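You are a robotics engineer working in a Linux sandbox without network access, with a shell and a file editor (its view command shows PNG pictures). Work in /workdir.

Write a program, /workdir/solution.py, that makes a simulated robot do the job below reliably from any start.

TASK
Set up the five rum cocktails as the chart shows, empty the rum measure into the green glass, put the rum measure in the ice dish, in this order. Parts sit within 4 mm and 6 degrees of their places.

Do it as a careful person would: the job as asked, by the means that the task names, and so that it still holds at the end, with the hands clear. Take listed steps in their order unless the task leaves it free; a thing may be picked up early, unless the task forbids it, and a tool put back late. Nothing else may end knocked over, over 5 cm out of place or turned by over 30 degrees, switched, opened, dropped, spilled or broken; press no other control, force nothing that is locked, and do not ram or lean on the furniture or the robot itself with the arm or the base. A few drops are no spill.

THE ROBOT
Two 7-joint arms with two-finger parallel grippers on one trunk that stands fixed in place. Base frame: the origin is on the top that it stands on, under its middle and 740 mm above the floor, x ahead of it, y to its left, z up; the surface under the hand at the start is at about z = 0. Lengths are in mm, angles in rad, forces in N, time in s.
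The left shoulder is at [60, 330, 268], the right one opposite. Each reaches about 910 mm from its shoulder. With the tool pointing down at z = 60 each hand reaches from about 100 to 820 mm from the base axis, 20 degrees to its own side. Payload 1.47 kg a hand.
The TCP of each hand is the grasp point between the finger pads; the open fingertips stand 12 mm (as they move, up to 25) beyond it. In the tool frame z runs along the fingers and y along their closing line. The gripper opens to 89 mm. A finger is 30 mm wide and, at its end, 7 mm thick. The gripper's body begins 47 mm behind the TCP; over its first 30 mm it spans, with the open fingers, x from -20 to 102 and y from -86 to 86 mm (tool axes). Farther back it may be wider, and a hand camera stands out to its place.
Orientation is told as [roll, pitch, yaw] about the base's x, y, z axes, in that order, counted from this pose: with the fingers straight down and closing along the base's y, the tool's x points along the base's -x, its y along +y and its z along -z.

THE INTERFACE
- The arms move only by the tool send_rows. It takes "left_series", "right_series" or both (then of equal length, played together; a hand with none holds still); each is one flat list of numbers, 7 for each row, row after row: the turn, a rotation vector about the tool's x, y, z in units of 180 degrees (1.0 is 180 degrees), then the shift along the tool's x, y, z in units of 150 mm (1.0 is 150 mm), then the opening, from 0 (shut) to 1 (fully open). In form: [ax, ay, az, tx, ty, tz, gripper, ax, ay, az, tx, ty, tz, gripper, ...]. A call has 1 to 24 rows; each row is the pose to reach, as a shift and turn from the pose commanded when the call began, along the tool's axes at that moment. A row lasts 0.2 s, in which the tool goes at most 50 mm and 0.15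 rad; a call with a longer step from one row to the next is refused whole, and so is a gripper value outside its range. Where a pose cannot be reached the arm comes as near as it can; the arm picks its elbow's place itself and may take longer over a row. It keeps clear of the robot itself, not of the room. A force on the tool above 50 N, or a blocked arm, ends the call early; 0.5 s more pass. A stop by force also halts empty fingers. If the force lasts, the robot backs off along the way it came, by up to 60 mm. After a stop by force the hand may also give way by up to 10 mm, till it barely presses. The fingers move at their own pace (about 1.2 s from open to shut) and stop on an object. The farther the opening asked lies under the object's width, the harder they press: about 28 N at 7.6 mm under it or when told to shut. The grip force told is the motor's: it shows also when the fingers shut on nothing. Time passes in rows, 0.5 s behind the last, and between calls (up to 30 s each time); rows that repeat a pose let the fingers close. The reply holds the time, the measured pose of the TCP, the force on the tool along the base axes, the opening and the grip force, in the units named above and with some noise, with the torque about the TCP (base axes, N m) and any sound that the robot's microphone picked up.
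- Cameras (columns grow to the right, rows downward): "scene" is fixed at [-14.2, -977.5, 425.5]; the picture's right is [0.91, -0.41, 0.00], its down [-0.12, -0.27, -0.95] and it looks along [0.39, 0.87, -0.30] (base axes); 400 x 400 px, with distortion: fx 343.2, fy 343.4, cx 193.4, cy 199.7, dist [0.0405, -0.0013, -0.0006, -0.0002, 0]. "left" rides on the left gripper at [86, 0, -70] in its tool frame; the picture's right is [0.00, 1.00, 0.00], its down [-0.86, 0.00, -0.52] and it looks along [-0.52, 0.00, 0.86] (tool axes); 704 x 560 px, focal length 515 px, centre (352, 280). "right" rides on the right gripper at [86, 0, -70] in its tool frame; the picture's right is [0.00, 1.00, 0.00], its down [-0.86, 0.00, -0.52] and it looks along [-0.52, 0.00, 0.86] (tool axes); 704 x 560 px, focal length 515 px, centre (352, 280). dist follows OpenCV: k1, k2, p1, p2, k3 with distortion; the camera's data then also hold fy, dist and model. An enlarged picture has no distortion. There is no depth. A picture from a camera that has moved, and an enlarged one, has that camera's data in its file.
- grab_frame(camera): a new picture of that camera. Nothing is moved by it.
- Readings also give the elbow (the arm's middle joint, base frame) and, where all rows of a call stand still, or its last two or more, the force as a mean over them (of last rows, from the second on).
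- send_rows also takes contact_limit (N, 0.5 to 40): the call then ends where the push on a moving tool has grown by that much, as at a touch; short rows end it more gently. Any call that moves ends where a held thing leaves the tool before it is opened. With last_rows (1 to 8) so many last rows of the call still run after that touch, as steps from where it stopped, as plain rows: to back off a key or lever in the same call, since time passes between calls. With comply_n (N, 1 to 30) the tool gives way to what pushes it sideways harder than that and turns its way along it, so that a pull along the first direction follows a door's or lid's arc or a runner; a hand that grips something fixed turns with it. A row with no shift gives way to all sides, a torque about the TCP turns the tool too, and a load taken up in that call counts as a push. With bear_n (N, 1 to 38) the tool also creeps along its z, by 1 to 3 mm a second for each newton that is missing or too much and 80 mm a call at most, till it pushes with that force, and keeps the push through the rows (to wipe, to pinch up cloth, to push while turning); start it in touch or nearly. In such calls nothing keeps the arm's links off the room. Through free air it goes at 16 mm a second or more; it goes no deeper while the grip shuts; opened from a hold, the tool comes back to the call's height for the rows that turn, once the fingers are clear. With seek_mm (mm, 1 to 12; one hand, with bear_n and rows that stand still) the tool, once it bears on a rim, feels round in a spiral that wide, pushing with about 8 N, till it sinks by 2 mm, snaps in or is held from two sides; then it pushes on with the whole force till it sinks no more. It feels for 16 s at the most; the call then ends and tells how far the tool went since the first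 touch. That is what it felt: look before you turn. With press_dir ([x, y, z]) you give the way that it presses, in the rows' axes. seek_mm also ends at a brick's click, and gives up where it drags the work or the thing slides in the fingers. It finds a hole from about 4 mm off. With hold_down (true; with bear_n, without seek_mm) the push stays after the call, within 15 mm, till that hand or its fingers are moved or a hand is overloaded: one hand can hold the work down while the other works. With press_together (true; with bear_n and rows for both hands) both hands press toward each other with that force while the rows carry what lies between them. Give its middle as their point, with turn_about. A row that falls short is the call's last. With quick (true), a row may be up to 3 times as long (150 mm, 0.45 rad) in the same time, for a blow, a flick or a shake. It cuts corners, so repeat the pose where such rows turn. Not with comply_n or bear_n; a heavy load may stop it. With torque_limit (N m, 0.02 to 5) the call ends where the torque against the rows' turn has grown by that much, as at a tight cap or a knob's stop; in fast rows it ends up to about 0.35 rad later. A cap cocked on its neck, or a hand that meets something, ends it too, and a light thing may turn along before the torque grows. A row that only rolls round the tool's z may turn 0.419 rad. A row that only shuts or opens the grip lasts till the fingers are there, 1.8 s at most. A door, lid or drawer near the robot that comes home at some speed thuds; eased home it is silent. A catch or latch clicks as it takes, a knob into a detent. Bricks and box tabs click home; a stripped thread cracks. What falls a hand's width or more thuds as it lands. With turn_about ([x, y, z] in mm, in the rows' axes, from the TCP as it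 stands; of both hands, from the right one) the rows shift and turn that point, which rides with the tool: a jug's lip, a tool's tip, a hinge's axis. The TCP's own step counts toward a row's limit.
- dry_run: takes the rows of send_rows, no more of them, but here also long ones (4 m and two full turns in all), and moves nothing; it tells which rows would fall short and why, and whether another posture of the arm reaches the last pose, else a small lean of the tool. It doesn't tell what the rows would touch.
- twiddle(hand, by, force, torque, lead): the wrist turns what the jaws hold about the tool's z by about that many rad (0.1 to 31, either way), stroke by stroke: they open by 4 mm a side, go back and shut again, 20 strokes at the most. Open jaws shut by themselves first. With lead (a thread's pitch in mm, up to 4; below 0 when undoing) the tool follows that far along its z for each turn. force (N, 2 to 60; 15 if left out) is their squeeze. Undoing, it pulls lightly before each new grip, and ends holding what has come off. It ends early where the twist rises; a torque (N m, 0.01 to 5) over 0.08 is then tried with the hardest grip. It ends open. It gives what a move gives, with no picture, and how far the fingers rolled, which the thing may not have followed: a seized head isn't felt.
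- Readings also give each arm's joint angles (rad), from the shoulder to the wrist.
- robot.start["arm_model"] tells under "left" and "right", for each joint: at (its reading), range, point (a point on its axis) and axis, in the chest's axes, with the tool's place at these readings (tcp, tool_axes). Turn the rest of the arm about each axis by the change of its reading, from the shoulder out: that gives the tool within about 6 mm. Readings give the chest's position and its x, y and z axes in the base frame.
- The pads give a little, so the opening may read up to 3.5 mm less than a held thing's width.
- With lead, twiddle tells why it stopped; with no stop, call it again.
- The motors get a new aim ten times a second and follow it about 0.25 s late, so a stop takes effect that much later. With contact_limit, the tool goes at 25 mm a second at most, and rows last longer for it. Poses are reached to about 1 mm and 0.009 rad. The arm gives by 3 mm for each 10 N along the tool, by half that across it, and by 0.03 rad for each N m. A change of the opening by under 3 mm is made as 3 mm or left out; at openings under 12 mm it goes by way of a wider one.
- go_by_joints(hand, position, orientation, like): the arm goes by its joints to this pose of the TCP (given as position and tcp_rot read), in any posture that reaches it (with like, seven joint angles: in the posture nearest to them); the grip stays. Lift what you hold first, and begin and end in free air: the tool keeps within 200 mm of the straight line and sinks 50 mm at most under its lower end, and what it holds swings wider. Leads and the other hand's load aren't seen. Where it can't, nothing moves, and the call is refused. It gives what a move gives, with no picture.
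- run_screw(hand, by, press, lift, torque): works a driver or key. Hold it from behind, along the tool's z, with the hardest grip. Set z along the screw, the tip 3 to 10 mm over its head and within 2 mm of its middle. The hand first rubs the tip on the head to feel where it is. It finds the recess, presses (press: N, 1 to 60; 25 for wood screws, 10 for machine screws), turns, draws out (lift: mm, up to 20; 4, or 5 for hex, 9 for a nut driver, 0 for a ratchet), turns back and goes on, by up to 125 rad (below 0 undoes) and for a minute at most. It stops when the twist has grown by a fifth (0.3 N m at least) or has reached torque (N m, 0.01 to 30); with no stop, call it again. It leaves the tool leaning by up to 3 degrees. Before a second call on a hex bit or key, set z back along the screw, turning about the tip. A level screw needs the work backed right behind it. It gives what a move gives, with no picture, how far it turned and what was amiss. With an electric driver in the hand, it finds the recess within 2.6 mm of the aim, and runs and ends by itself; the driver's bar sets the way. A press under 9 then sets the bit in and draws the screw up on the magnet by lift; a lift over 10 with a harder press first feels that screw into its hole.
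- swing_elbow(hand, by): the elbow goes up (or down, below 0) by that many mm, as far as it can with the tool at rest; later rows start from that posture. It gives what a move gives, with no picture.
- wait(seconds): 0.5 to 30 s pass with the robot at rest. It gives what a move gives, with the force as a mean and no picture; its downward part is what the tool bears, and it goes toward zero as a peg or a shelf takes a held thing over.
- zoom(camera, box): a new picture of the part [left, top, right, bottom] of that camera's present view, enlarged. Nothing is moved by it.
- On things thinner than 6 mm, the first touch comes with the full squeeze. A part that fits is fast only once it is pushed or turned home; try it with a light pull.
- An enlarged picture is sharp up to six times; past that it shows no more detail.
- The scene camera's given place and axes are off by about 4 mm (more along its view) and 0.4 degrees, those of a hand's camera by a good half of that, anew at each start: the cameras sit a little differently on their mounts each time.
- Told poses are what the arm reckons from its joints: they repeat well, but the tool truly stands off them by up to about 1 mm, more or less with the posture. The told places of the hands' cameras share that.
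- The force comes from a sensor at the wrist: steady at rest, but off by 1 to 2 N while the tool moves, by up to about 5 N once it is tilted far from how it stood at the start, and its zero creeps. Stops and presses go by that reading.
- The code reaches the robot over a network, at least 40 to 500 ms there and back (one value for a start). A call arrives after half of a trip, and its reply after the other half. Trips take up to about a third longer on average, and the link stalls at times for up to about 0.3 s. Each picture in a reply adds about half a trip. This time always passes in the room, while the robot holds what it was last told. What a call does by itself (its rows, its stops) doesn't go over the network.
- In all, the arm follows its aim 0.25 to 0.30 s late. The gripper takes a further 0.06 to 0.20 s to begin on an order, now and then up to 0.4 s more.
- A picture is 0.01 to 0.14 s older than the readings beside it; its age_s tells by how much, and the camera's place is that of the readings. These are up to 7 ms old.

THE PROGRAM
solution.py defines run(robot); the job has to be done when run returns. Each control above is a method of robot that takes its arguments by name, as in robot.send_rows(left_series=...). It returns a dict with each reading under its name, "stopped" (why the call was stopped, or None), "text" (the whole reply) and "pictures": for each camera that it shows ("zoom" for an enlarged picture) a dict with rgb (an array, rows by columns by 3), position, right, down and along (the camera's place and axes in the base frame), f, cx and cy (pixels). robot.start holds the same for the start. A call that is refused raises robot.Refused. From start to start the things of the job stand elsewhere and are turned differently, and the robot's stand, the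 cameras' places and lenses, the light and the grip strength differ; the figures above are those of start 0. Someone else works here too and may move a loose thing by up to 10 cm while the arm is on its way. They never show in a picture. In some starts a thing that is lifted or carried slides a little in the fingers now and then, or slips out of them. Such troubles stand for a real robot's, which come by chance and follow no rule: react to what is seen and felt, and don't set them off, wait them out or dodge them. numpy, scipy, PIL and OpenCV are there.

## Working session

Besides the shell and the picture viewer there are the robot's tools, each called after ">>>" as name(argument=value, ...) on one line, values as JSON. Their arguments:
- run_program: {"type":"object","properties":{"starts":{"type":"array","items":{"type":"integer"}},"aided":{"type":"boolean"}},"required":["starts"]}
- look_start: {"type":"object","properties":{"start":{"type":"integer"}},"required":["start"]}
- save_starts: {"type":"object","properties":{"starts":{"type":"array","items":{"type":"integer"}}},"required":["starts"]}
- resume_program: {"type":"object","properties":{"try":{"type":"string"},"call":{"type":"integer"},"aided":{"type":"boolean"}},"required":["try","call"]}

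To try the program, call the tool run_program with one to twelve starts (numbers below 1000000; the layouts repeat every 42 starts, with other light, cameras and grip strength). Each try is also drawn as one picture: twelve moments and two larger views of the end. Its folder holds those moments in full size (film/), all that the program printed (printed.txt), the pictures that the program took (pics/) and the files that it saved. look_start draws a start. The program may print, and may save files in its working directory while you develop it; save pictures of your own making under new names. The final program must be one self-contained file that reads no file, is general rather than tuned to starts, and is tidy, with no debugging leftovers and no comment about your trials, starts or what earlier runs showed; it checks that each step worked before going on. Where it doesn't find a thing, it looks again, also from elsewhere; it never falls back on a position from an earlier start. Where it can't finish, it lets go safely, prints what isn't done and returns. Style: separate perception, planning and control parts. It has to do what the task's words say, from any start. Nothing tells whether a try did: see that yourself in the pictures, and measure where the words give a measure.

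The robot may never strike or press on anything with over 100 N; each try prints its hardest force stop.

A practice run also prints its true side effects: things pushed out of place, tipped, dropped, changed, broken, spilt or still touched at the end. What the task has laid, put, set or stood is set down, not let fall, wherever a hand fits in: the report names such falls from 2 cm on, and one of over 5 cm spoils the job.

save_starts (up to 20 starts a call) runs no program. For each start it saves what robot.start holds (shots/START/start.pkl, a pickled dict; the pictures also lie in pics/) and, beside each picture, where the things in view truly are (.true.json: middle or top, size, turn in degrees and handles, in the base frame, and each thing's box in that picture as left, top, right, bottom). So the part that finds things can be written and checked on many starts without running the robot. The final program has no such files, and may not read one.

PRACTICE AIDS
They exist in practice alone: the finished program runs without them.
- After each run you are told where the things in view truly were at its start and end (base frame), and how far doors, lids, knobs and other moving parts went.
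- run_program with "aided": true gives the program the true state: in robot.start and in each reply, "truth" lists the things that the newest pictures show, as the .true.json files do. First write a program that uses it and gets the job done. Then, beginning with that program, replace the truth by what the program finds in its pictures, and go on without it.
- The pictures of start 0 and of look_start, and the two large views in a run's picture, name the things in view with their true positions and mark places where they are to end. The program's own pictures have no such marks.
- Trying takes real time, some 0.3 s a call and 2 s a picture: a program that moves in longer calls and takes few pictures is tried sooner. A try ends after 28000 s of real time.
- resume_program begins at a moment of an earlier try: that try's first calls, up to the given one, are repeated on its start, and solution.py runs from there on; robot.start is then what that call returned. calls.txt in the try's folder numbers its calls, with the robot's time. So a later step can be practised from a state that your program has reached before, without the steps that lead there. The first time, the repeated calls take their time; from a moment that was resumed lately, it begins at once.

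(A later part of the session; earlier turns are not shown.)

```bash
cd /workdir; cat src/4_control.py; cat src_bak11/3_planning.py
```

```text
# ======================================================================================
# Control
# ======================================================================================

ROWS_PER_CALL = 24
TOUCHED = "as much as was asked"  # in the reply to a call that ended at its contact limit
PARKED_JOINTS = (0.43, -1.13, -0.92, 1.96, -0.88, 1.92, 0.87)  # elbow back and out of the way
GENTLY = dict(step=18.0, turn=0.09)


class Hand:
    """One arm with its gripper and camera. It tracks the pose that it last commanded."""

    def __init__(self, robot, side):
        self.robot, self.side = robot, side
        self.arm = Arm(robot.start["arm_model"][side], np.array(robot.start["chest position"]))
        self.outward = np.sign(self.arm.shoulder[1])
        self.opening = FULL_OPENING
        self.parked = False
        self.accept(robot.start)
        picture = robot.start["pictures"][side]
        self.told_camera = self.camera = Camera.as_told(picture, self.place, self.axes)
        self.finger_pictures = [picture["rgb"]]

    # ---- readings

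    def accept(self, reading):
        """Take the measured pose for the commanded one."""
        self.reading = reading
        self.aim_place, self.aim_axes = self.place, self.axes

    def read(self, name):
        return np.array(self.reading[f"{self.side}_{name}"], float)

    @property
    def place(self):
        return self.read("position")

    @property
    def axes(self):
        return Rotation.from_euler("xyz", self.read("tcp_rot")).as_matrix() @ TOOL_DOWN

    @property
    def pose(self):
        """The commanded pose."""
        return Pose.of(self.aim_place, self.aim_axes)

    @property
    def twist(self):
        """Arm.twist of the present pose, on the side of the range where the wrist really is."""
        roll = self.arm.roll_sense * self.read("joint angles")[6]
        return roll + wrap(self.arm.twist(self.pose) - roll)

    def in_tool(self, point):
        return self.axes.T @ (point - self.place)

    def in_base(self, tool_point):
        return self.place + self.axes @ tool_point

    def rest(self, seconds=0.5):
        self.reading = self.robot.wait(seconds=seconds)

    def look(self):
        """Take a picture. The first few that show the fingers wide open calibrate the camera."""
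        rgb = self.robot.grab_frame(camera=self.side)["pictures"][self.side]["rgb"]
        if self.read("width") > FULL_OPENING - 0.5 and len(self.finger_pictures) < 6:
            self.finger_pictures.append(rgb)
            self.camera = calibrated(self.told_camera, self.finger_pictures) or self.camera
        view = View(rgb, self.camera, self.place, self.axes)
        view.hide_fingers(float(self.read("width")))
        return view

    # ---- moves

    def series(self, poses):
        """The rows for the poses. Their turns run on smoothly past half a turn."""
        rows, last = [], np.zeros(3)
        for pose in poses:
            turn = Rotation.from_matrix(self.aim_axes.T @ pose.axes).as_rotvec() / np.pi
            other = turn - 2 * turn / max(np.linalg.norm(turn), 1e-9)
            last = min((turn, other), key=lambda vector: np.linalg.norm(vector - last))
            shift = self.aim_axes.T @ (pose.place - self.aim_place) / 150
            rows += [*last, *shift, self.opening / FULL_OPENING]
        return {f"{self.side}_series": [float(value) for value in rows]}

    def can_follow(self, route, then=()):
        """Ask the robot whether a route, thinned out to fit a call, and more poses are in reach."""
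        stride = -(-len(route) // (ROWS_PER_CALL - len(then)))
        try:
            reply = self.robot.dry_run(**self.series([*route[::-stride][::-1], *then]))
        except self.robot.Refused:
            return False
        return "fall short" not in reply["text"]

    def send(self, poses, **options):
        """Send one call. Returns whether it was ended by the touch that was asked for."""
        start, goal = self.aim_place, poses[-1]
        self.parked = False
        self.reading = self.robot.send_rows(**self.series(poses), **options)
        why = self.reading["stopped"]
        if not why and np.linalg.norm(self.place - goal.place) < 10:
            self.aim_place, self.aim_axes = goal.place, goal.axes
            return False
        if why and TOUCHED in why:
            line = (goal.place - start) / max(np.linalg.norm(goal.place - start), 1e-6)
            self.aim_place = start + line * (line @ (self.place - start))
            if not np.allclose(goal.axes, self.aim_axes, atol=0.01):
                self.aim_axes = self.axes
            return True
        self.accept(self.reading)
        raise Trouble(why or f"the {self.side} arm fell short")

    def follow(self, poses, step=40.0, turn=0.13, **options):
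        """Pass through the poses, easing in and out, by at most `step` mm and `turn` rad a row."""
        path = np.array([[*pose.place, *pose.angles] for pose in [self.pose, *poses]])
        path[:, 3] = np.unwrap(path[:, 3])
        legs = np.diff(path, axis=0)
        effort = np.max([np.linalg.norm(legs[:, :3], axis=1) / step,
                         np.abs(legs[:, 3:]) @ [1, 0.5, 0.5] / turn,
                         np.linalg.norm(legs[:, 3:], axis=1) / turn], 0)
        clock = np.concatenate([[0], np.cumsum(effort + 1e-9)])
        calls = int(clock[-1] // (ROWS_PER_CALL - 4)) + 1
        span = clock[-1] / calls
        pace = np.array([0.4, *np.ones(int(np.ceil(max(span - 0.8, 0)))), 0.4, 0])
        for call in range(calls):
            moments = span * (call + np.cumsum(pace) / pace.sum())
            rows = np.stack([np.interp(moments, clock, column) for column in path.T], 1)
            if self.send([Pose(row[:3], *row[3:]) for row in rows], **options):
                return True
        return False

    def shift(self, by, **options):
        return self.follow([self.pose.shifted(by)], **options)

    def rise(self, height=CARRY_HEIGHT, **options):
        if self.aim_place[2] < height - 1:
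            self.follow([self.pose.raised_to(height)], **options)

    def lower(self, by, limit, step=4.0):
        """Go down until the push grows by `limit`. Returns whether something was touched."""
        return self.shift(-by * UP, step=step, contact_limit=limit)

    def settle(self, tool_point, target, within):
        """Correct the arm's small following error until a point of the tool is at the target.

        The joints ignore very small steps, so each correction is made with a little hop.
        `within` holds the tolerances along the heading, across it and in height.
        """
        frame = np.array([bearing(self.pose.heading), bearing(self.pose.heading + np.pi / 2), UP])
        for attempt in range(8):
            error = target - self.in_base(tool_point)
            if np.all(np.abs(frame @ error) < np.multiply(within, 1 + 0.1 * attempt)):
                break
            goal = self.pose.shifted(error * (1.0 if np.linalg.norm(error) > 1.2 else 0.7))
            self.send([goal.shifted(3 * UP), goal, goal, goal])

    def set_opening(self, opening):
        self.opening = opening
        self.send([self.pose])

    def holds(self, width):
        return self.read("finger_force") > 1.0 and abs(self.read("width") - width) < 4.0

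    # ---- getting about

    def find_route(self, ways, room):
        """The best of the ways that the robot agrees to, and the route to it."""
        options = approaches(self.arm, room, self.pose, self.twist, ways, self.opening)
        for way, route in options[:16]:
            if self.can_follow(route, way.poses[1:] + [way.poses[-1].shifted(-6 * UP)]):
                return way, route
        return None, None

    def lift_elbow(self):
        """The plans count on a high elbow, but the arm lets it sag as the hand turns."""
        height = self.read("elbow")[2]
        sag = self.arm.elbow_height(self.pose) - height
        if sag > 40 and height < 480:
            self.reading = self.robot.swing_elbow(hand=self.side, by=float(sag))
            print("  ELBOW", round(height), round(sag), round(self.read("elbow")[2]))  #dev

    def travel(self, ways, room, **speed):
        """Go to the first pose of one of the ways. Returns that way's poses, or None."""
        self.rise(**speed)
        self.lift_elbow()
        way, route = self.find_route(ways, room)
        if way:
            self.follow(route, **speed)
            self.lift_elbow()
        return way and way.poses

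    def go_by_joints(self, pose, like):
        """Go to a pose with the tool straight down, in a posture like this one."""
        try:
            self.accept(self.robot.go_by_joints(
                hand=self.side, position=[float(value) for value in pose.place],
                orientation=[0.0, 0.0, float(wrap(pose.heading))], like=[float(v) for v in like]))
        except self.robot.Refused:
            return False
        return not self.reading["stopped"]

    def swing(self, pose, like, room):
        """Swing the empty hand by the joints; that is done high up and away from the charts."""
        self.rise()
        x, y, z = self.aim_place
        if z > 300 and x < 420 and self.go_by_joints(pose, like):
            return True
        for place in np.array([(np.clip(x, 330, 400), y, 330), (370, self.outward * 200, 330),
                               (350, self.outward * 450, 360)]):
            heading = self.arm.azimuth(place) + np.pi + np.clip(self.twist, -2.6, 2.6)
            if self.travel([Way([Pose(place, heading)])], room) and self.go_by_joints(pose, like):
                return True
        return False

    def park(self, room):
        if not self.parked:
            spot = Pose(np.array([160.0, self.outward * 700, 340.0]), -self.outward * 1.8)
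            self.parked = self.swing(spot, PARKED_JOINTS, room)
            print("park refused") if not self.parked else 0  #dev

    def get_ready(self, room):
        """Come over the counter, with the elbow up."""
        if self.parked or abs(self.read("joint angles")[2]) > 0.9:
            place = np.array([350.0, self.outward * 130, 320.0])
            pose = Pose(place, self.arm.azimuth(place) + np.pi)
            self.swing(pose, self.arm.postures([pose])[0][0], room)
            self.parked = False
        self.rise()


class Grasp:
    """A thing in a hand, or about to be."""

    def __init__(self, hand, plan):
        self.hand, self.thing, self.hold, self.tilt = hand, plan.thing, plan.hold, plan.tilt
        self.foot = plan.hold.foot(plan.tilt)  # of the thing, in the tool's axes
        self.ways = list(plan.ways)  # for each stage that is to come

    @property
    def axes(self):
        """The thing's axes in the tool's."""
        return self.hold.axes(self.tilt)

    def pose_for(self, foot, yaw=None):
        """The pose near the present one in which the thing stands upright with its foot here."""
        heading = self.hand.pose.heading
        if yaw is not None:
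            heading += wrap(yaw - heading, self.hold.turns[1])
        return aimed(heading, self.tilt).bringing(self.foot, foot)

    def pose_on(self, thing):
        """The pose near the present one that holds the thing where and as this one is."""
        if thing.lean:
            return self.hold.over_lying(thing, self.tilt).bringing(self.foot, thing.foot)
        return self.pose_for(thing.foot, thing.yaw)

    def height_over(self, point):
        return self.hand.in_base(self.foot)[2] - point[2]

    def look(self):
        """A view that leaves out the held thing."""
        view = self.hand.look()
        body = self.foot + body_of(self.thing) @ self.axes.T
        view.hide(self.hand.place + body @ self.hand.axes.T)
        return view

    def inspect(self, full=False):
        """Look at a held glass or measure, and take note if it has slid in the fingers."""
        if self.thing.kind not in FLOORS or self.tilt < -1.0 or self.hold.roll:
            return None  # there is no view into a mouth
        view = self.hand.look()
        fit = held_fit(view, self.thing.kind, self.foot, self.axes, full)
        foot = self.hand.in_tool(fit.origin) * [1, 0, 1]
        tilt = Pose.of(foot, fit.axes.T @ view.tool).tilt
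        print("  held", self.axes.T @ (foot - self.foot), round(np.degrees(tilt - self.tilt), 1), f"s{fit.support:.2f}")  #dev
        slid = np.linalg.norm(foot - self.foot) > 3 or abs(tilt - self.tilt) > 0.04
        if slid and fit.support > 0.35:
            self.foot, self.tilt = foot, tilt
            print("  SLID")  #dev
        return view, fit

    def move_to(self, foot):
        """Bring the thing's foot to a spot in the air. If it touches something, it has slid."""
        if self.hand.follow([self.pose_for(foot)], contact_limit=5):
            print("  BUMP", self.hand.in_base(self.foot) - foot)  #dev
            self.hand.shift(10 * UP)
            self.inspect()

    def turn(self, by):
        """Turn the thing where it stands."""
        pose = self.hand.pose
        turned = replace(pose, heading=pose.heading + by)
        foot = pose.place + pose.axes @ self.foot
        self.hand.follow([turned.bringing(self.foot, foot)], turn=0.03)

    def close(self):
        """Go down round the thing and grip it. Returns whether it is in the fingers."""
        hand, thing, hold = self.hand, self.thing, self.hold
        if hand.lower(self.height_over(thing.foot), 4):
            return False
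        hand.settle(self.foot, thing.foot, (1.0, 0.6, 0.7))
        for squeeze in hold.squeezes:
            hand.set_opening(squeeze)
            if hand.holds(hold.width):
                self.foot[[0, 2]] = hand.in_tool(thing.foot)[[0, 2]]
                return True
            hand.set_opening(hold.opening)
        return False

    def insert(self, seat, depth, groping, within, limit):
        """Lower the thing by `depth` till it rests in its seat, groping for that if need be."""
        hand = self.hand
        for _ in range(20):
            self.inspect()
            over = seat + groping.aim() + (depth + 3.5) * UP
            self.move_to(over)
            hand.settle(self.foot, over, within)
            above = hand.pose
            if hand.lower(6.5, 0.7 * limit, 0.55 * limit) and self.height_over(seat) > depth - 2:
                print("  missed", at_height(over - seat, 0), hand.in_base(self.foot) - seat)  #dev
                groping.missed(hand.in_base(self.foot) - seat)
            elif hand.lower(self.height_over(seat) + 5, limit, limit):
                print("  insert", at_height(over - seat, 0), hand.in_base(self.foot) - seat, hand.read("contact_force"))  #dev
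                if self.height_over(seat) < depth / 2:
                    return
            else: print("  no touch")  #dev
            hand.follow([above], step=5)
        raise Trouble(f"the {self.thing.name} does not go into its place")


# ======================================================================================
# Planning
< truncated lines 335-475 >
... / 50, 0) + 0.7 * failures


@dataclass
class Way:
    """One way to do a stage of a step: the poses that it passes, and how good it is."""

    poses: list
    merit: float = 0.0


def rank(arm, room, candidates, opening, load=None):
    """The candidates (lists of poses of one length) that are in reach and clear, best first."""
    poses = [pose for candidate in candidates for pose in candidate]
    if not poses:
        return []
    joints, slack = arm.postures(poses)
    hand, links = spheres_at(poses, hand_spheres(opening)), arm.link_spheres(joints)
    gap = np.minimum(room.gap(hand), room.gap(links) / 2)
    if load is not None:
        gap = np.minimum(gap, room.gap(spheres_at(poses, load)))
    trunk = np.minimum(trunk_gap(arm, hand, 85), trunk_gap(arm, links, 45))
    twist = np.abs([arm.twist(pose) for pose in poses])
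    bend = np.abs(joints[:, [2, 4]]).sum(1)
    doubt = list(map(room.doubt, poses, room.chart_gap(np.concatenate([hand, links], 1))))
    gap, slack, trunk = np.reshape([gap, slack, trunk], (3, len(candidates), -1)).min(2)
    twist, bend, doubt = np.reshape([twist, bend, doubt], (3, len(candidates), -1)).max(2)
    merit = (np.minimum(gap / 10, 1) + np.minimum(slack, 0.5) + np.minimum(trunk / 25, 1)
             - 0.05 * twist - 0.1 * bend - doubt)
    good = (gap >= 2) & (slack > -0.03) & (trunk > -15) & (twist < 3.0)
    return sorted((Way(candidates[k], merit[k]) for k in np.flatnonzero(good)),
                  key=lambda way: -way.merit)


@dataclass(frozen=True)
class Hold:
    """How a kind of thing is held."""

    width: float  # of the thing between the fingers
    opening: float  # on the way to it
    squeezes: tuple  # the openings to ask for, the gentlest first
    height: float  # of the grip over the thing's foot
    depth: float  # how far beyond the TCP the grip is
    turns: tuple  # the headings that suit the thing, against its own yaw
    tilts: tuple  # the tilts that may be used while the thing is upright, the best first
    lead: float = 0.0  # how far the grip moves to the fingers' lower corner for each rad of tilt
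    cost: float = 0.0  # what speaks against it
    roll: float = 0.0  # a quarter turn for a vessel that is held by its two ends
    spin: float = 0.0  # of the hand about the axis of a lying vessel

    def axes(self, tilt):
        """The thing's axes in the tool's."""
        return aimed(0, tilt, self.roll).axes.T

    def foot(self, tilt):
        """Where the thing's foot is in the tool's axes."""
        return [-self.lead * tilt, 0, self.depth] - self.axes(tilt) @ (self.height * UP)

    def can_stand(self, tilt):
        """Whether a vessel that is held so can be set down upright."""
        return not self.roll and min(RIGHTING_TILTS) - 0.1 < tilt < max(RIGHTING_TILTS) + 0.1

    def over_lying(self, thing, tilt):
        """The aim of a hand on a lying vessel that has this tilt once the vessel is upright."""
        on_upright = aimed(self.spin + np.pi * (tilt > 0), tilt, self.roll)
        return Pose.of(thing.foot, thing.axes @ on_upright.axes)


def holds_for(shape, measure_empty=False):
    leans, steep = (0.0, 0.25, -0.25, 0.45, -0.45), (0.65, -0.65)
    if shape in FRUIT_SIZES:  # barely squeezed: fruit is soft
        hold = Hold(FRUIT_THICKNESS, 18.0, (6.3, 6.15, 6.0), FRUIT_SIZES[shape][1] - 14,
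                    tip_reach(FRUIT_THICKNESS), (0, np.pi), leans)
        # Fingers that lean steeply take it higher up, or they would open against the glass's rim.
        return [hold, replace(hold, height=hold.height + 2.5, tilts=steep, cost=steep[0])]
    if shape == "ice":  # by its top edge: the fingers do not fit into a glass with it
        return [Hold(ICE_SIDE, 46.0, (26.0,), ICE_SIDE - 7, tip_reach(ICE_SIDE), ANY_HEADING[::6],
                     leans + steep, 12.0)]
    if shape == "glass":
        return [Hold(57.0, 76.0, (50.0,), 62.0, 0.0, ANY_HEADING, (0.0, 0.3, 0.6, -0.3, 0.85))]
    if shape == "measure":  # to pour, the hand leans against the way that it will tip
        tilts = (0.45, 0.15, 0.75, -0.7) if measure_empty else (0.95, 1.1, 0.8, -0.65, -0.8)
        return [Hold(42.0, 66.0, (36.0,), 40.0, 0.0, ANY_HEADING, tilts)]
    return holds_for_lying(*VESSELS[shape.removeprefix("lying ")])


def holds_for_lying(length, radius, foot_radius):
    """A lying vessel may be hemmed in: then it is taken near an end, with the fingertips only,
    or by its two ends."""
    aslant, holds = (*RIGHTING_TILTS, 1.55, -1.55, -1.75, 1.75, -1.3, -1.95), []
    for cost, (shallow, share) in enumerate(product((False, True), (0.6, 0.3, 0.8))):
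        width = 2 * (foot_radius + share * (radius - foot_radius))
        depth = tip_reach(width) - (4.0 if shallow else width / 2 - 11.0)
        holds.append(Hold(width, width + 14, (width - 8,), share * length, depth, ANY_HEADING,
                          aslant, cost=0.3 * cost))
    for roll, spin in product((np.pi / 2, -np.pi / 2), (0, 0.3, -0.3, 0.6, -0.6)):
        holds.append(Hold(length, min(length + 14, FULL_OPENING), (length - 8,), length / 2,
                          tip_reach(length) + 3, (), (0.0,), cost=1 + abs(spin),
                          roll=roll, spin=spin - roll))
    return holds


def from_above(pose):
    """The poses on the way straight down to a pose."""
    return [pose.raised_to(max(CARRY_HEIGHT, pose.place[2] + 35)), pose.shifted(35 * UP), pose]


def ways_to(arm, room, hold, tilt, foot, yaw):
    """The ways down to where a thing held so has its foot here and is turned by yaw."""
    poses = [aimed(yaw + turn, tilt).bringing(hold.foot(tilt), foot) for turn in hold.turns]
    return rank(arm, room, [from_above(pose) for pose in poses], hold.opening)


def ways_onto(arm, room, hold, tilt, thing):
    """The ways down to a thing, be it standing or lying."""
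    if not thing.lean:
        return ways_to(arm, room, hold, tilt, thing.foot, thing.yaw)
    pose = hold.over_lying(thing, tilt).bringing(hold.foot(tilt), thing.foot)
    return rank(arm, room, [from_above(pose)], hold.opening)


def ways_to_look(arm, room, point, distance, tilt, headings):
    """The ways to hold the camera so that it has a point in the middle of its picture."""
    ahead = CAMERA_PLACE + distance * np.array([-np.sin(CAMERA_SLANT), 0, np.cos(CAMERA_SLANT)])
    poses = [aimed(heading, tilt).bringing(ahead, point) for heading in headings]
    return rank(arm, room, [[pose] for pose in poses if pose.place[2] > CARRY_HEIGHT], FULL_OPENING)


def hovering(pose, opening, top):
    """The pose straight over another one at which all of the hand is just clear of a height."""
    spheres = spheres_at([pose], hand_spheres(opening))[0]
    return pose.shifted((top + 12 - (spheres[:, 2] - spheres[:, 3]).min()) * UP)


def ice_release(glass, tilt):
    """Where the foot of a held ice block is when the fingers are just over the glass's rim."""
    hold = holds_for("ice")[0]
    corner = (FINGER_WIDTH / 2 - hold.lead * abs(tilt)) * np.sin(abs(tilt))
    return glass.foot + (GLASS_HEIGHT + 1.5 + corner - hold.height) * UP


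def fruit_seat(glass, kind, yaw):
    """Where the foot of a piece of fruit is when its slit sits on the glass's rim."""
    return glass.foot + SLIT_RADIUS * bearing(yaw) + (GLASS_HEIGHT - FRUIT_SIZES[kind][2]) * UP


class Groping:
    """Where to aim next while a thing keeps landing on the edge of its seat. The seat lies at
    one of the offsets, likely within `spread`, and takes the thing from up to `play` away."""

    def __init__(self, offsets, spread, play):
        self.offsets = offsets
        self.chances = np.exp(-0.5 * (np.linalg.norm(offsets, axis=1) / spread) ** 2)
        self.takes = np.exp(-(np.linalg.norm(offsets[:, None] - offsets, axis=2) / play) ** 4)

    def aim(self):
        return self.offsets[np.argmax(self.takes @ self.chances)]

    def missed(self, landing):
        nearest = np.argmin(np.linalg.norm(self.offsets - landing, axis=1))
        self.chances *= 1 - 0.8 * self.takes[nearest]


def pouring(foot, level, onward, glass):
    """Poses that tip the held measure toward `onward` over a glass, its lip coming down as it tips.

    `foot` is the measure's, in the tool's axes; in the pose `level` it stands upright.
    """
    lip = foot + level.axes.T @ (MEASURE_RADIUS * onward + MEASURE_HEIGHT * UP)
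    poses = []
    for tip, inside, above in POUR_PATH:
        turn = Rotation.from_rotvec(np.radians(tip) * np.cross(UP, onward)).as_matrix()
        spot = glass.foot + (inside - RIM_RADIUS) * onward + (GLASS_HEIGHT + above) * UP
        poses.append(Pose.of(spot, turn @ level.axes).bringing(lip, spot))
    return [poses[0].raised_to(max(CARRY_HEIGHT, poses[0].place[2]))] + poses


def ways_to_pour(arm, room, hold, tilt, glass):
    """The hand swings over from the tilt that it has. Tipping a little askew, it passes
    beside the upright, which helps near a column."""
    foot, level = hold.foot(tilt), aimed(0, tilt).axes
    load = [(*(foot + level.T @ [*(radius - 5) * bearing(angle)[:2], z]), 5)
            for radius, z in ((MEASURE_FOOT_RADIUS, 4), (19, 28), (MEASURE_RADIUS, 52))
            for angle in ANY_HEADING[::3]]
    spheres = np.vstack([hand_spheres(hold.width), load])
    ways = []
    for skew in (0, 0.3, -0.3, 0.55, -0.55):
        candidates = []
        for heading in ANY_HEADING:
            onward = -np.sign(tilt) * bearing(heading + skew)
            poses = pouring(foot, aimed(heading, tilt), onward, glass)
            lift = max(8 - room.gap(spheres_at(poses, spheres)).min(), 0)
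            if lift < 16:
                candidates.append([pose.shifted(lift * UP) for pose in poses])
        for way in rank(arm, room, candidates, hold.width, np.array(load)):
            ways.append(Way(way.poses, way.merit - 0.5 * abs(skew)))
    return sorted(ways, key=lambda way: -way.merit)


@dataclass
class Plan:
    """Which thing to take, with which arm and how, and the ways for each stage from the pick on."""

    arm: Arm
    thing: Thing
    hold: Hold
    tilt: float
    ways: list

    @property
    def merit(self):
        detour = self.thing.lean != 0 and not self.hold.can_stand(self.tilt)
        cost = abs(abs(self.tilt) - self.hold.tilts[0]) + self.hold.cost + detour
        return min(stage[0].merit for stage in self.ways) - cost


def plans_for(arms, world, things, stages):
    """The plans for taking one of the things that leave all the later stages in reach too.
    A stage maps an arm, a room, a hold and a tilt to ways."""
    holds, plans = holds_for(things[0].shape, world.measure_empty), []
    grips = [(hold, tilt) for hold in holds for tilt in hold.tilts]
    for (hold, tilt), thing, arm in product(grips, things, arms):
        room = Room(world, [thing])
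        ways = [ways_onto(arm, room, hold, tilt, thing)]
        for stage in stages:
            ways.append(ways[-1] and stage(arm, room, hold, tilt))
        if all(ways):
            plans.append(Plan(arm, thing, hold, tilt, ways))
    return plans


def resting_places(arm, world, thing, can_stand, near):
    """How a held thing may be set down: as it stood, else on one of the nearest free spots. A
    lying vessel is stood up; if the hold does not allow that, it is laid ready for a new grip."""
    others = [other for other in world.things if other is not thing]
    gap = 55 if not thing.lean else 75
    spots = box(np.arange(250, 460, 25), np.arange(-600, 610, 25), (0,))
    spots = sorted((spot for spot in spots if all(other.gap_to(spot) > gap for other in others)),
                   key=lambda spot: level_distance(spot, near) + 3 * abs(spot[0] - 350))
    standing = [replace(thing, foot=spot, lean=0.0) for spot in spots[:24:3]]
    if not thing.lean:
        return [thing, *standing]
    if can_stand:
        return standing
    room, hold, ranked = Room(world, [thing]), holds_for(thing.shape)[0], []
    for spot, yaw in product(standing, ANY_HEADING[::3]):
        laid = replace(spot, yaw=yaw).fallen_over()
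        laid.foot = laid.foot + at_height(laid.foot - laid.middle, 0)
        ranked += [(way.merit, laid) for way in ways_onto(arm, room, hold, hold.tilts[0], laid)]
    return [laid for _, laid in sorted(ranked, key=lambda entry: -entry[0])]


def sweep(arm, start, goal, start_twist=None, count=12):
    """Poses between two poses that keep the wrist in its range and the hand off its own column."""
    start_twist = arm.twist(start) if start_twist is None else start_twist
    keep_off = min(290.0, *(level_distance(end.place, arm.shoulder) for end in (start, goal)))
    poses = []
    for share in np.arange(1, count + 1) / count:
        place = start.place + share * (goal.place - start.place)
        short = keep_off - level_distance(place, arm.shoulder)
        place = place + max(short, 0) * bearing(arm.azimuth(place))
        twist = start_twist + share * (arm.twist(goal) - start_twist)
        lean = (start.angles + share * (goal.angles - start.angles))[1:]
        poses.append(Pose(place, arm.azimuth(place) + np.pi + twist, *lean))
    return poses


def routes(arm, room, start, start_twist, goal, opening):
    """Yield the routes from one pose to another that are clear and in reach, each with what
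    speaks against it: the direct one, then some that turn the hand in the open."""
    def margins(poses):
        hand = spheres_at(poses, hand_spheres(opening))
        gap = np.minimum(room.gap(hand), trunk_gap(arm, hand, 85) + 15)
        return gap.min(), arm.postures(poses)[1].min()

    def turning_at(place):
        facing = arm.azimuth(place) + np.pi
        first = replace(start, place=place, heading=facing + np.clip(start_twist, -3, 3))
        second = replace(first, heading=facing + arm.twist(goal))
        return (sweep(arm, start, first, start_twist, 6) + sweep(arm, first, second, count=8)
                + sweep(arm, second, goal, count=6))

    end_gap, end_slack = margins([start, goal])
    enough = min(15.0, end_gap - 1)
    height = max(start.place[2], goal.place[2])
    for rise, share in [(0, None), *product((0, 130, 260), (0.5, 0.0, 1.0))]:
        if share is None:
            route, cost = sweep(arm, start, goal, start_twist), 0.0
        else:
            y = start.place[1] + share * (goal.place[1] - start.place[1])
            route, cost = turning_at(np.array([370.0, y, height + rise])), 0.2 + rise / 600
        gap, slack = margins(route)
        if gap >= min(enough, 0) and slack > min(end_slack, 0) - 0.1:
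            yield route, cost + max(enough - gap, 0) / 10


def approaches(arm, room, start, start_twist, ways, opening):
    """Pairs of one of the best ways and a route to its first pose, the best first."""
    found = []
    for way in ways[:10]:
        options = routes(arm, room, start, start_twist, way.poses[0], opening)
        for route, cost in islice(options, 3):
            found.append((cost - way.merit, way, route))
    return [(way, route) for _, way, route in sorted(found, key=lambda entry: entry[0])]
```

```bash
cd /workdir; cat /tmp/ed.py; cat tools/build.py; cat src/9_dev.py | head -120; grep -l "cannot tip" runs/*/printed.txt | head; grep -c "" /dev/null; grep -h "Trouble" runs/05[57]*/printed.txt | sort | uniq -c | sort -rn | head -30
```

```text
def sub(path,old,new,count=1):
    p='/workdir/src/'+path+'.py';s=open(p).read()
    assert s.count(old)>=1,(path,old[:60])
    assert count!=1 or s.count(old)==1,(path,'several',old[:60])
    open(p,'w').write(s.replace(old,new))
def between(path,a,b,new):
    p='/workdir/src/'+path+'.py';s=open(p).read()
    i=s.index(a);j=s.index(b,i) if b else len(s)
    open(p,'w').write(s[:i]+new+s[j:])
"""build.py stub|dev|final [out] [RUNDIR CALL]  (resume at the step that began after CALL)"""
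import sys,pickle
mode=sys.argv[1]
parts={'dev':['1_facts','2a_core','2b_find','3_planning','4_control','5_job','9_dev'],
       'final':['1_facts','2a_core','2b_find','3_planning','4_control','5_job']}[mode]
out=sys.argv[2] if len(sys.argv)>2 and sys.argv[2]!='-' else '/workdir/solution.py'
s=''.join(open(f'/workdir/src/{p}.py').read() for p in parts)
if mode=='final': s=''.join(l for l in s.splitlines(True) if '#dev' not in l)
if len(sys.argv)>3:
    d=pickle.load(open(sys.argv[3]+'/log.pkl','rb'))
    p=[p for p in d['points'] if p['n']==int(sys.argv[4])][0]
    p['start']={k:d['start'][k] for k in('arm_model','chest position')}
    s=s.replace('_RESUME = None','_RESUME = '+repr(pickle.dumps(p)))
open(out,'w').write(s)


# ---- development logging
import pickle as _pickle, time as _time, traceback as _tb, dataclasses as _dc, copy as _copy
_run = run
_RESUME = None
_GAIN = None
class _Log:
    def __init__(s, robot):
        s._r=robot; s.start=robot.start; s.Refused=robot.Refused; s.log=[]; s.n=0; s.t0=_time.time(); s.spent={}
    def __getattr__(s,name):
        def call(**kw):
            t=_time.time()
            try: r=getattr(s._r,name)(**kw)
            except s.Refused as x: print('REFUSED',name,str(x)[:150]); raise
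            s.n+=1
            if _GAIN and name=='grab_frame':
                for p in r['pictures'].values():
                    im=p['rgb'].astype(np.float32)*_GAIN[0]
                    if _GAIN[1]: im=cv2.GaussianBlur(im,(0,0),_GAIN[1])
                    p['rgb']=np.clip(im+np.random.default_rng(s.n).normal(0,_GAIN[2],im.shape),0,255).astype(np.uint8)
            s.spent[name]=s.spent.get(name,0)+_time.time()-t
            e={k:v for k,v in r.items() if k not in('pictures','text')}
            e['call']=name; e['kw']=kw; e['n']=s.n
            e['stack']=[(f.name,f.lineno) for f in _tb.extract_stack() if 'solution' in f.filename][2:-1]
            if name=='dry_run' or r.get('stopped'): e['text']=r['text']
            e['pics']={c:{k:v for k,v in p.items() if k!='rgb'} for c,p in r.get('pictures',{}).items()}
            s.log.append(e)
            if r.get('stopped') and 'as much as was asked' not in r['stopped']: print('STOP',r['stopped'])
            for k in r:
                if 'sound' in k or 'heard' in k or 'micro' in k: print('SOUND',k,r[k])
            if name=='dry_run' and 'short' in r['text']: print('DRY',r['text'][r['text'].find('('):][:70])
            return r
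        return call
def _freeze(b):
    return dict(things=[_dc.asdict(t) for t in b.world.things],last={k:_dc.asdict(t) for k,t in b.world.last_seen.items()},poured=b.world.measure_empty,
        hands=[dict(cam=_dc.asdict(h.camera),told=_dc.asdict(h.told_camera),**{k:getattr(h,k) for k in('opening','parked','aim_place','aim_axes')}) for h in b.hands])
def _thaw(b,res):
    b.world.things=[Thing(**t) for t in res['things']]; b.world.last_seen={k:Thing(**t) for k,t in res['last'].items()}; b.world.measure_empty=res['poured']
    for h,d in zip(b.hands,res['hands']):
        h.camera=Camera(**d.pop('cam')); h.told_camera=Camera(**d.pop('told')); h.finger_pictures=[0]*9; h.__dict__.update(d)
def run(robot):
    import builtins,sys
    np.set_printoptions(precision=2,suppress=True)
    L=_Log(robot); out=[]; pr=builtins.print; points=[]; res=_pickle.loads(_RESUME) if _RESUME else None; live=[not res]
    if res:
        L.start={**res['start'],**robot.start}; L.n=res['n']
        L.start['pictures']={k:dict(rgb=0,position=np.zeros(3),right=UP,down=UP,along=UP,f=1,cx=0,cy=0) for k in('left','right')}
    f=Bartender.attempt
    def g(self,step,*a):
        key=(step.__name__,a)
        if not live[0]:
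            if key!=res['key']: return True
            live[0]=True; _thaw(self,res)
        points.append(_copy.deepcopy(dict(n=L.n,key=key,**_freeze(self))))
        print('==',key[0],*a[:1])
        return f(self,step,*a)
    Bartender.attempt=g
    builtins.print=lambda *a,**k: out.append(f'[{L.n}] '+' '.join(str(x) for x in a))
    try: _run(L)
    except Exception: out.append('EXC '+' < '.join(f'{f.name}:{f.lineno}' for f in _tb.extract_tb(sys.exc_info()[2])[:1:-1])[:300]+' '+repr(sys.exc_info()[1]))
    finally:
        builtins.print=pr
        out.append(f'real {_time.time()-L.t0:.0f}s '+str({k:round(v) for k,v in L.spent.items()}))
        open('log.txt','w').write('\n'.join(out)+'\n')
        print('\n'.join(o[:200] for o in [o for o in out[:-2] if 'Trouble' in o or 'STOP' in o][:3]+out[-2:-1]))
        _pickle.dump({'start':{k:v for k,v in L.start.items() if k!='pictures'},'log':L.log,'points':points},open('log.pkl','wb'))
_DROPS = None
_ONLY = None
def _sabotage():
    rng=[None]; count={}
    go=Bartender.go_on; ins=Grasp.insert; att=Bartender.attempt
    def drop(g,route):
        h=g.hand
        w=h.opening; h.opening=min(g.hold.width+12,88); h.follow(route or [h.pose]*1); h.set_opening(h.opening); h.rest(0.5); h.rise(); h.set_opening(w)
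        print('DROP',g.thing.name,h.in_base(g.foot)); raise Trouble('practice drop')
    def due(g):
        if rng[0] is None: rng[0]=np.random.default_rng(int(abs(g.hand.robot.start['left_position'][0])*10)+_DROPS.get('seed',0))
        n=g.thing.name
        if n not in count: count[n]=rng[0].random()<_DROPS.get(g.thing.kind,0) and rng[0].choice(['way','way','way','seat'] if g.thing.kind=='glass' else ['way'])
        return count[n]
    def go_on(self,g,**k):
        if self.grasp is g and not g.thing.lean and due(g)=='way' and (g.thing.kind!='measure' or self.world.measure_empty):
            count[g.thing.name]=False
            way,route=g.hand.find_route(g.ways[0],Room(self.world,[g.thing]))
            k=int(rng[0].integers(1,len(route)))
            if _DROPS.get('tip'):
                clear=lambda p:min(t.gap_to(p.place) for t in self.world.things if t is not g.thing)
                spot=resting_places(g.hand.arm,self.world,g.thing,True,route[k].place+[*rng[0].normal(0,60,2),0])[1]
                P=[Pose(at_height(spot.foot,200),h,-0.2*np.sign(g.tilt)) for h in ANY_HEADING]
                W=rank(g.hand.arm,Room(self.world,[g.thing]),[[p,p.raised_to(110)] for p in P],60)
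                ps=g.hand.travel([W[i] for i in rng[0].permutation(len(W))],Room(self.world,[g.thing])); g.hand.follow(ps[1:]); drop(g,None)
            g.hand.follow(route[:k]); drop(g,route[k:k+1])
        return go(self,g,**k)
    def insert(g,*a):
        if due(g)=='seat':
            count[g.thing.name]=False; g.hand.shift(np.array([*rng[0].normal(0,6,2),rng[0].uniform(0,25)])); drop(g,None)
        return ins(g,*a)
    Bartender.go_on=go_on; Grasp.insert=insert
    if _ONLY: Bartender.attempt=lambda self,step,*a: att(self,step,*a) if step.__name__ in _ONLY else True
if _DROPS: _sabotage()
_LOST = None
if _LOST:
    _att=Bartender.attempt
    def _lose(self,step,*a):
        w=self.world; rng=np.random.default_rng(int(abs(self.hands[0].robot.start['left_position'][0])*10))
        for name,key in _LOST:
            when=rng.choice(key[1:]); by=rng.uniform(40,100)*bearing(rng.uniform(0,7))
            if (step.__name__,*a[:1])==(key[0],when):
                t=w.get(name); w.move(t,replace(t,foot=t.foot+by)); w.forget(t); print('LOSE',name,by)
        return _att(self,step,*a)
    Bartender.attempt=_lose
0
      6 Trouble: that is the red glass.
      2 Trouble: the green glass is not where it was.
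      2 Trouble: stopped in row 7 (right hand): the held thing left the tool; the commanded pose is now the measured one.
      1 Trouble: the red glass is not where it was.
      1 Trouble: the blue glass is not where it was.
      1 Trouble: stopped in row 6 (right hand): the held thing left the tool; the commanded pose is now the measured one.
```

```bash
cd /workdir; sed -n 1,150p src_bak11/3_planning.py; cat /tmp/mkpour_old.py; cat /tmp/limes.py
```

```text
# ======================================================================================
# Planning
# ======================================================================================

CARRY_HEIGHT = 190.0  # of the TCP; what hangs from the hand then clears every garnish
ANY_HEADING = tuple(np.radians(np.arange(0, 360, 15)))
RIGHTING_TILTS = (1.1, 0.95, 1.25, 0.8, 1.4, -0.8, -0.65)  # these can stand a lying vessel up
POUR_PATH = (  # the tip in degrees, and how far the lip is inside and above the glass's rim
    (22, 11, 42), (32, 12, 30), (45, 13, 20),
    (60, 14, 16), (75, 15, 14), (90, 17, 14), (105, 20, 14),
)


class Arm:
    """The kinematics of one arm, for judging poses before the robot is asked about them."""

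    def __init__(self, model, chest):
        self.rest = np.array(model["at"])
        self.low, self.high = np.array(model["range"]).T
        self.low[[3, 5]] = 0.72, 0.3  # the elbow is not to stretch, nor the wrist to flip over
        self.points = np.array(model["point"]) + chest
        self.axes = np.array(model["axis"])
        self.tcp = np.array(model["tcp"]) + chest
        self.tool = np.array(model["tool_axes"]).T
        self.shoulder = self.points[0]
        self.swing_sense, self.roll_sense = np.sign(self.axes[[0, 6], 2])

    def azimuth(self, place):
        return np.arctan2(place[1] - self.shoulder[1], place[0] - self.shoulder[0])

    def twist(self, pose):
        """The heading against the arm's own direction: 0 in the middle of the wrist's range."""
        return wrap(pose.heading - self.azimuth(pose.place) - np.pi)

    def forward(self, joints):
        """Joint points, joint axes, TCP and tool axes for many postures at once."""
        turn, shift = np.tile(np.eye(3), (len(joints), 1, 1)), np.zeros((len(joints), 3))
        points, axes = [], []
        for point, axis, angles in zip(self.points, self.axes, (joints - self.rest).T):
            points.append(turn @ point + shift)
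            axes.append(turn @ axis)
            turn = turn @ Rotation.from_rotvec(angles[:, None] * axis).as_matrix()
            shift = points[-1] - turn @ point
        return np.stack(points, 1), np.stack(axes, 1), turn @ self.tcp + shift, turn @ self.tool

    def postures(self, poses):
        """Elbow-up postures for the poses, and how much room (rad) each leaves to the limits."""
        places, tools = np.array([p.place for p in poses]), np.array([p.axes for p in poses])
        joints = np.tile([0.0, -0.2, 0.0, 1.9, 0.0, 1.4, 0.0], (len(poses), 1))
        joints[:, 0] = [self.swing_sense * self.azimuth(place) for place in places]
        joints[:, 6] = [self.roll_sense * self.twist(pose) for pose in poses]
        for step in range(36):
            points, axes, tcp, tool = self.forward(joints)
            turn = Rotation.from_matrix(tools @ tool.transpose(0, 2, 1)).as_rotvec()
            error = np.hstack([(places - tcp) / 300, turn])[..., None]
            jacobian = np.concatenate([np.cross(axes, tcp[:, None] - points) / 300, axes], 2)
            inverse = jacobian @ np.linalg.inv(
                jacobian.transpose(0, 2, 1) @ jacobian + 1e-3 * np.eye(6))
            pull = (joints * [0, 0, -0.4, 0, -0.1, 0, 0])[..., None] * (step < 28)
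            change = (inverse @ (error - jacobian.transpose(0, 2, 1) @ pull) + pull)[..., 0]
            joints += change / np.maximum(1, np.abs(change).max(1, keepdims=True) / 0.3)
        slack = np.minimum(joints - self.low, self.high - joints).min(1)
        return joints, np.where(np.abs(error).max((1, 2)) < 0.01, slack, -1.0)

    def elbow_height(self, pose):
        return self.forward(self.postures([pose])[0])[0][0, 3, 2]

    def link_spheres(self, joints):
        """Spheres (x, y, z, radius) along the forearm and the wrist."""
        points = self.forward(joints)[0]
        elbow, wrist, flange = points[:, 3], points[:, 5], points[:, 6]
        middles = [wrist + (elbow - wrist) * share for share in (0, 0.2, 0.4, 0.7)]
        middles = np.stack(middles + [(wrist + flange) / 2], 1)
        return np.concatenate([middles, np.full(middles.shape[:2] + (1,), 55.0)], 2)


def hand_spheres(opening):
    """Spheres (x, y, z, radius) in the tool's axes that fill the hand at this opening."""
    tip, half = tip_reach(opening), opening / 2
    spheres = [(90, 0, -81, 19), (58, 0, -106, 9), (0, 0, -180, 42), (0, 0, -225, 48)]
    for side in (-1, 1):
        spheres += [(x, side * (half + 3.5), tip - 3.5, 3.5) for x in (-12, 0, 12)]
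        spheres += [(x, side * (half + 6.5), tip - back, 6.5)
                    for x in (-9, 9) for back in (16, 27, 38)]
        spheres += [(0, side * (half + 12), tip - 48, 11), (0, side * (half + 26), tip - 60, 9),
                    (0, side * (half * 0.8 + 43), tip - 76, 10)]
        spheres += [(0, side * 27, -70, 27), (0, side * 20, -102, 33), (0, side * 14, -132, 37)]
    return np.array(spheres, float)


def spheres_at(poses, spheres):
    middles = np.array([spheres[:, :3] @ pose.axes.T + pose.place for pose in poses])
    return np.concatenate([middles, np.broadcast_to(spheres[:, 3:], (*middles.shape[:2], 1))], 2)


def block_gap(blocks, spheres):
    """The least distance to upright blocks for each set of spheres (sets, spheres, 4).

    A block is x, y, yaw, half length, half width, corner radius and the height of its top.
    """
    x, y, yaw, half_x, half_y, corner, top = np.reshape(blocks, (-1, 7)).T
    dx, dy, z = spheres[..., :1] - x, spheres[..., 1:2] - y, spheres[..., 2:3]
    out_x = np.abs(dx * np.cos(yaw) + dy * np.sin(yaw)) - half_x
    out_y = np.abs(dy * np.cos(yaw) - dx * np.sin(yaw)) - half_y
    aside = np.hypot(np.maximum(out_x, 0), np.maximum(out_y, 0)) - corner
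    gaps = np.where((aside > 0) & (z > top), np.hypot(aside, z - top), np.maximum(aside, z - top))
    return (gaps - spheres[..., 3:]).min((1, 2), initial=1000.0)


def trunk_gap(arm, spheres, own_radius):
    """The gap to the middle post and the arms' columns, with the margins that the robot keeps."""
    x, y, _ = arm.shoulder
    return block_gap([(x, y, 0, 0, 0, own_radius, 330), (x, -y, 0, 0, 0, 97, 350),
                      (0, 0, 0, 0, 0, 60, 110), (-20, 0, 0, 0, 0, own_radius - 35, 800)], spheres)


class Room:
    """What must not be touched: the things on the counter, the counter and the charts."""

    def __init__(self, world, without=()):
        self.blocks = [(*thing.middle[:2], thing.yaw, *thing.outline) for thing in world.things
                       if thing not in without]
        self.failed_grips = world.failed_grips
        # The charts lean back from behind everything that stands on the counter.
        self.chart_foot = max([CHART_FOOT] + [
            thing.middle[0] + (18 + 25 * abs(np.cos(thing.yaw)) if thing.lean else 35)
            for thing in world.things])

    def chart_gap(self, spheres):
        x, z, radius = spheres[..., 0], spheres[..., 2], spheres[..., 3]
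        face = (self.chart_foot - x) * np.cos(CHART_LEAN) + z * np.sin(CHART_LEAN)
        return (np.maximum(face, z - CHART_HEIGHT) - radius).min(1)

    def gap(self, spheres):
        counter = (spheres[..., 2] - spheres[..., 3]).min(1) + 10
        return np.min([block_gap(self.blocks, spheres), self.chart_gap(spheres), counter], 0)

    def doubt(self, pose, chart_gap):
        """What speaks against a pose that seems clear: a chart that stands askew comes nearer
        than the others, and a grip that has failed may fail again."""
        failures = sum(np.linalg.norm(pose.place - other.place) < 25
                       and np.trace(pose.axes.T @ other.axes) > 2.6 for other in self.failed_grips)
        return 0.3 * max(1 - chart_gap / 50, 0) + 0.7 * failures


@dataclass
class Way:
    """One way to do a stage of a step: the poses that it passes, and how good it is."""
import sys
body=''.join(l for p in ('1_facts','2a_core','2b_find','3_planning') for l in open(f'/workdir/src_bak11/{p}.py') if '#dev' not in l)
body+='''
def run(robot):
    s=robot.start;R=Rotation
    def tool(p,r): return np.array(p,float),R.from_euler('xyz',r).as_matrix()@TOOL_DOWN
    now=Pose.of(*tool(s['right_position'],s['right_tcp_rot']))
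    p1,T1=tool([251.4,-299.9,150.2],[-0.77,-0.761,-0.904])
    onward=np.array([-.235,.972,0]);level=R.from_rotvec(-np.radians(105)*np.cross(UP,onward)).as_matrix()@T1
    H=holds_for('measure')[0];foot=H.foot(.95)+H.axes(.95)@[.14,0,6.92]
    glass=Thing('glass',np.array([246.,-276.3,13]))
    P=pouring(foot,Pose.of(p1,level),onward,glass)[1:];off=p1-P[-1].place
    P=[p.shifted(off+np.array(%s)) for p in P]
    def lime():
        t=robot.grab_frame(camera='right')['truth'];t=t['things'] if isinstance(t,dict) else t;print([(x['centre'],x['yaw']) for x in t if 'lime' in x['name'] and x['centre'][1]<-200])
    def follow(cur,poses,step,turn,rows_max=20):
        path=np.array([[*p.place,*p.angles] for p in [cur,*poses]]);path[:,3]=np.unwrap(path[:,3]);legs=np.diff(path,axis=0)
        effort=np.max([np.linalg.norm(legs[:,:3],axis=1)/step,np.abs(legs[:,3:])@[1,.5,.5]/turn,np.linalg.norm(legs[:,3:],axis=1)/turn],0)
        clock=np.concatenate([[0],np.cumsum(effort+1e-9)]);calls=int(clock[-1]//rows_max)+1;span=clock[-1]/calls
        pace=np.array([.4,*np.ones(int(np.ceil(max(span-.8,0)))),.4,0])
        for c in range(calls):
            m=span*(c+np.cumsum(pace)/pace.sum());rows=np.stack([np.interp(m,clock,col) for col in path.T],1);Q=[Pose(r[:3],*r[3:]) for r in rows];out=[]
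            for q in Q: out+=[*(R.from_matrix(cur.axes.T@q.axes).as_rotvec()/np.pi),*(cur.axes.T@(q.place-cur.place)/150),36/89]
            r=robot.send_rows(right_series=[float(x) for x in out]);cur=Q[-1];print(len(Q),np.round(r['right_joint angles'],2),np.round(r['right_position']-cur.place,1))
        return cur
    %s
    r=robot.grab_frame(camera='right');t=r['truth'];t=t['things'] if isinstance(t,dict) else t
    print([(x['name'][:4],x.get('centre'),x['yaw'],x.get('tilt')) for x in t if 'measure' in x['name'] or ('lime' in x['name'] and x['centre'][1]<-200)])
    robot.zoom(camera='scene',box=[175,205,245,275])
''' % (sys.argv[1],sys.argv[2])
open('/workdir/solution.py','w').write(body)
import glob,pickle,numpy as np
from scipy.spatial.transform import Rotation as R
wrap=lambda a,p=360:(a+p/2)%p-p/2
for run in sorted(glob.glob('/workdir/runs/0[345]*_start*')):
    try: d=pickle.load(open(run+'/log.pkl','rb'))
    except Exception: continue
    L=d['log'];idx=[i for i,e in enumerate(L) if any(s[0]=='pour' for s in e['stack'])]
    if not idx: continue
    def things(e):
        T=e.get('truth') or [];return T['things'] if isinstance(T,dict) else T
    def lime(rng):
        for i in rng:
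            if L[i]['call']!='grab_frame': continue
            T=things(L[i]);g=[t for t in T if t['name']=='green glass']
            l=[t for t in T if t['name']=='lime wheel' and g and np.hypot(*np.subtract(t['centre'],g[0]['centre'])[:2])<40]
            if l: return l[0],g[0]
        return None,None
    w=[i for i in idx if L[i]['call']=='wait']
    if not w: continue
    a,g=lime(range(w[0],0,-1));b,_=lime(range(w[0],len(L)))
    if not(a and b): continue
    e=L[w[0]];first=[i for i in idx if L[i]['call']=='grab_frame'][0];prev=max(i for i in range(first) if L[i]['call']=='send_rows')
    side=list(L[first]['pics'])[0]
    rv=(R.from_euler('xyz',e[side+'_tcp_rot'])*R.from_euler('xyz',L[prev][side+'_tcp_rot']).inv()).as_rotvec()
    onward=np.degrees(np.arctan2(-rv[0],rv[1]));bear=np.degrees(np.arctan2(*np.subtract(a['centre'],g['centre'])[1::-1]))
    print(run.split('/')[-1],'rel %4.0f'%wrap(onward-bear),'z',round(e[side+'_position'][2]),'dyaw',wrap(b['yaw']-a['yaw'],180),'d',np.subtract(b['centre'],a['centre']))
```

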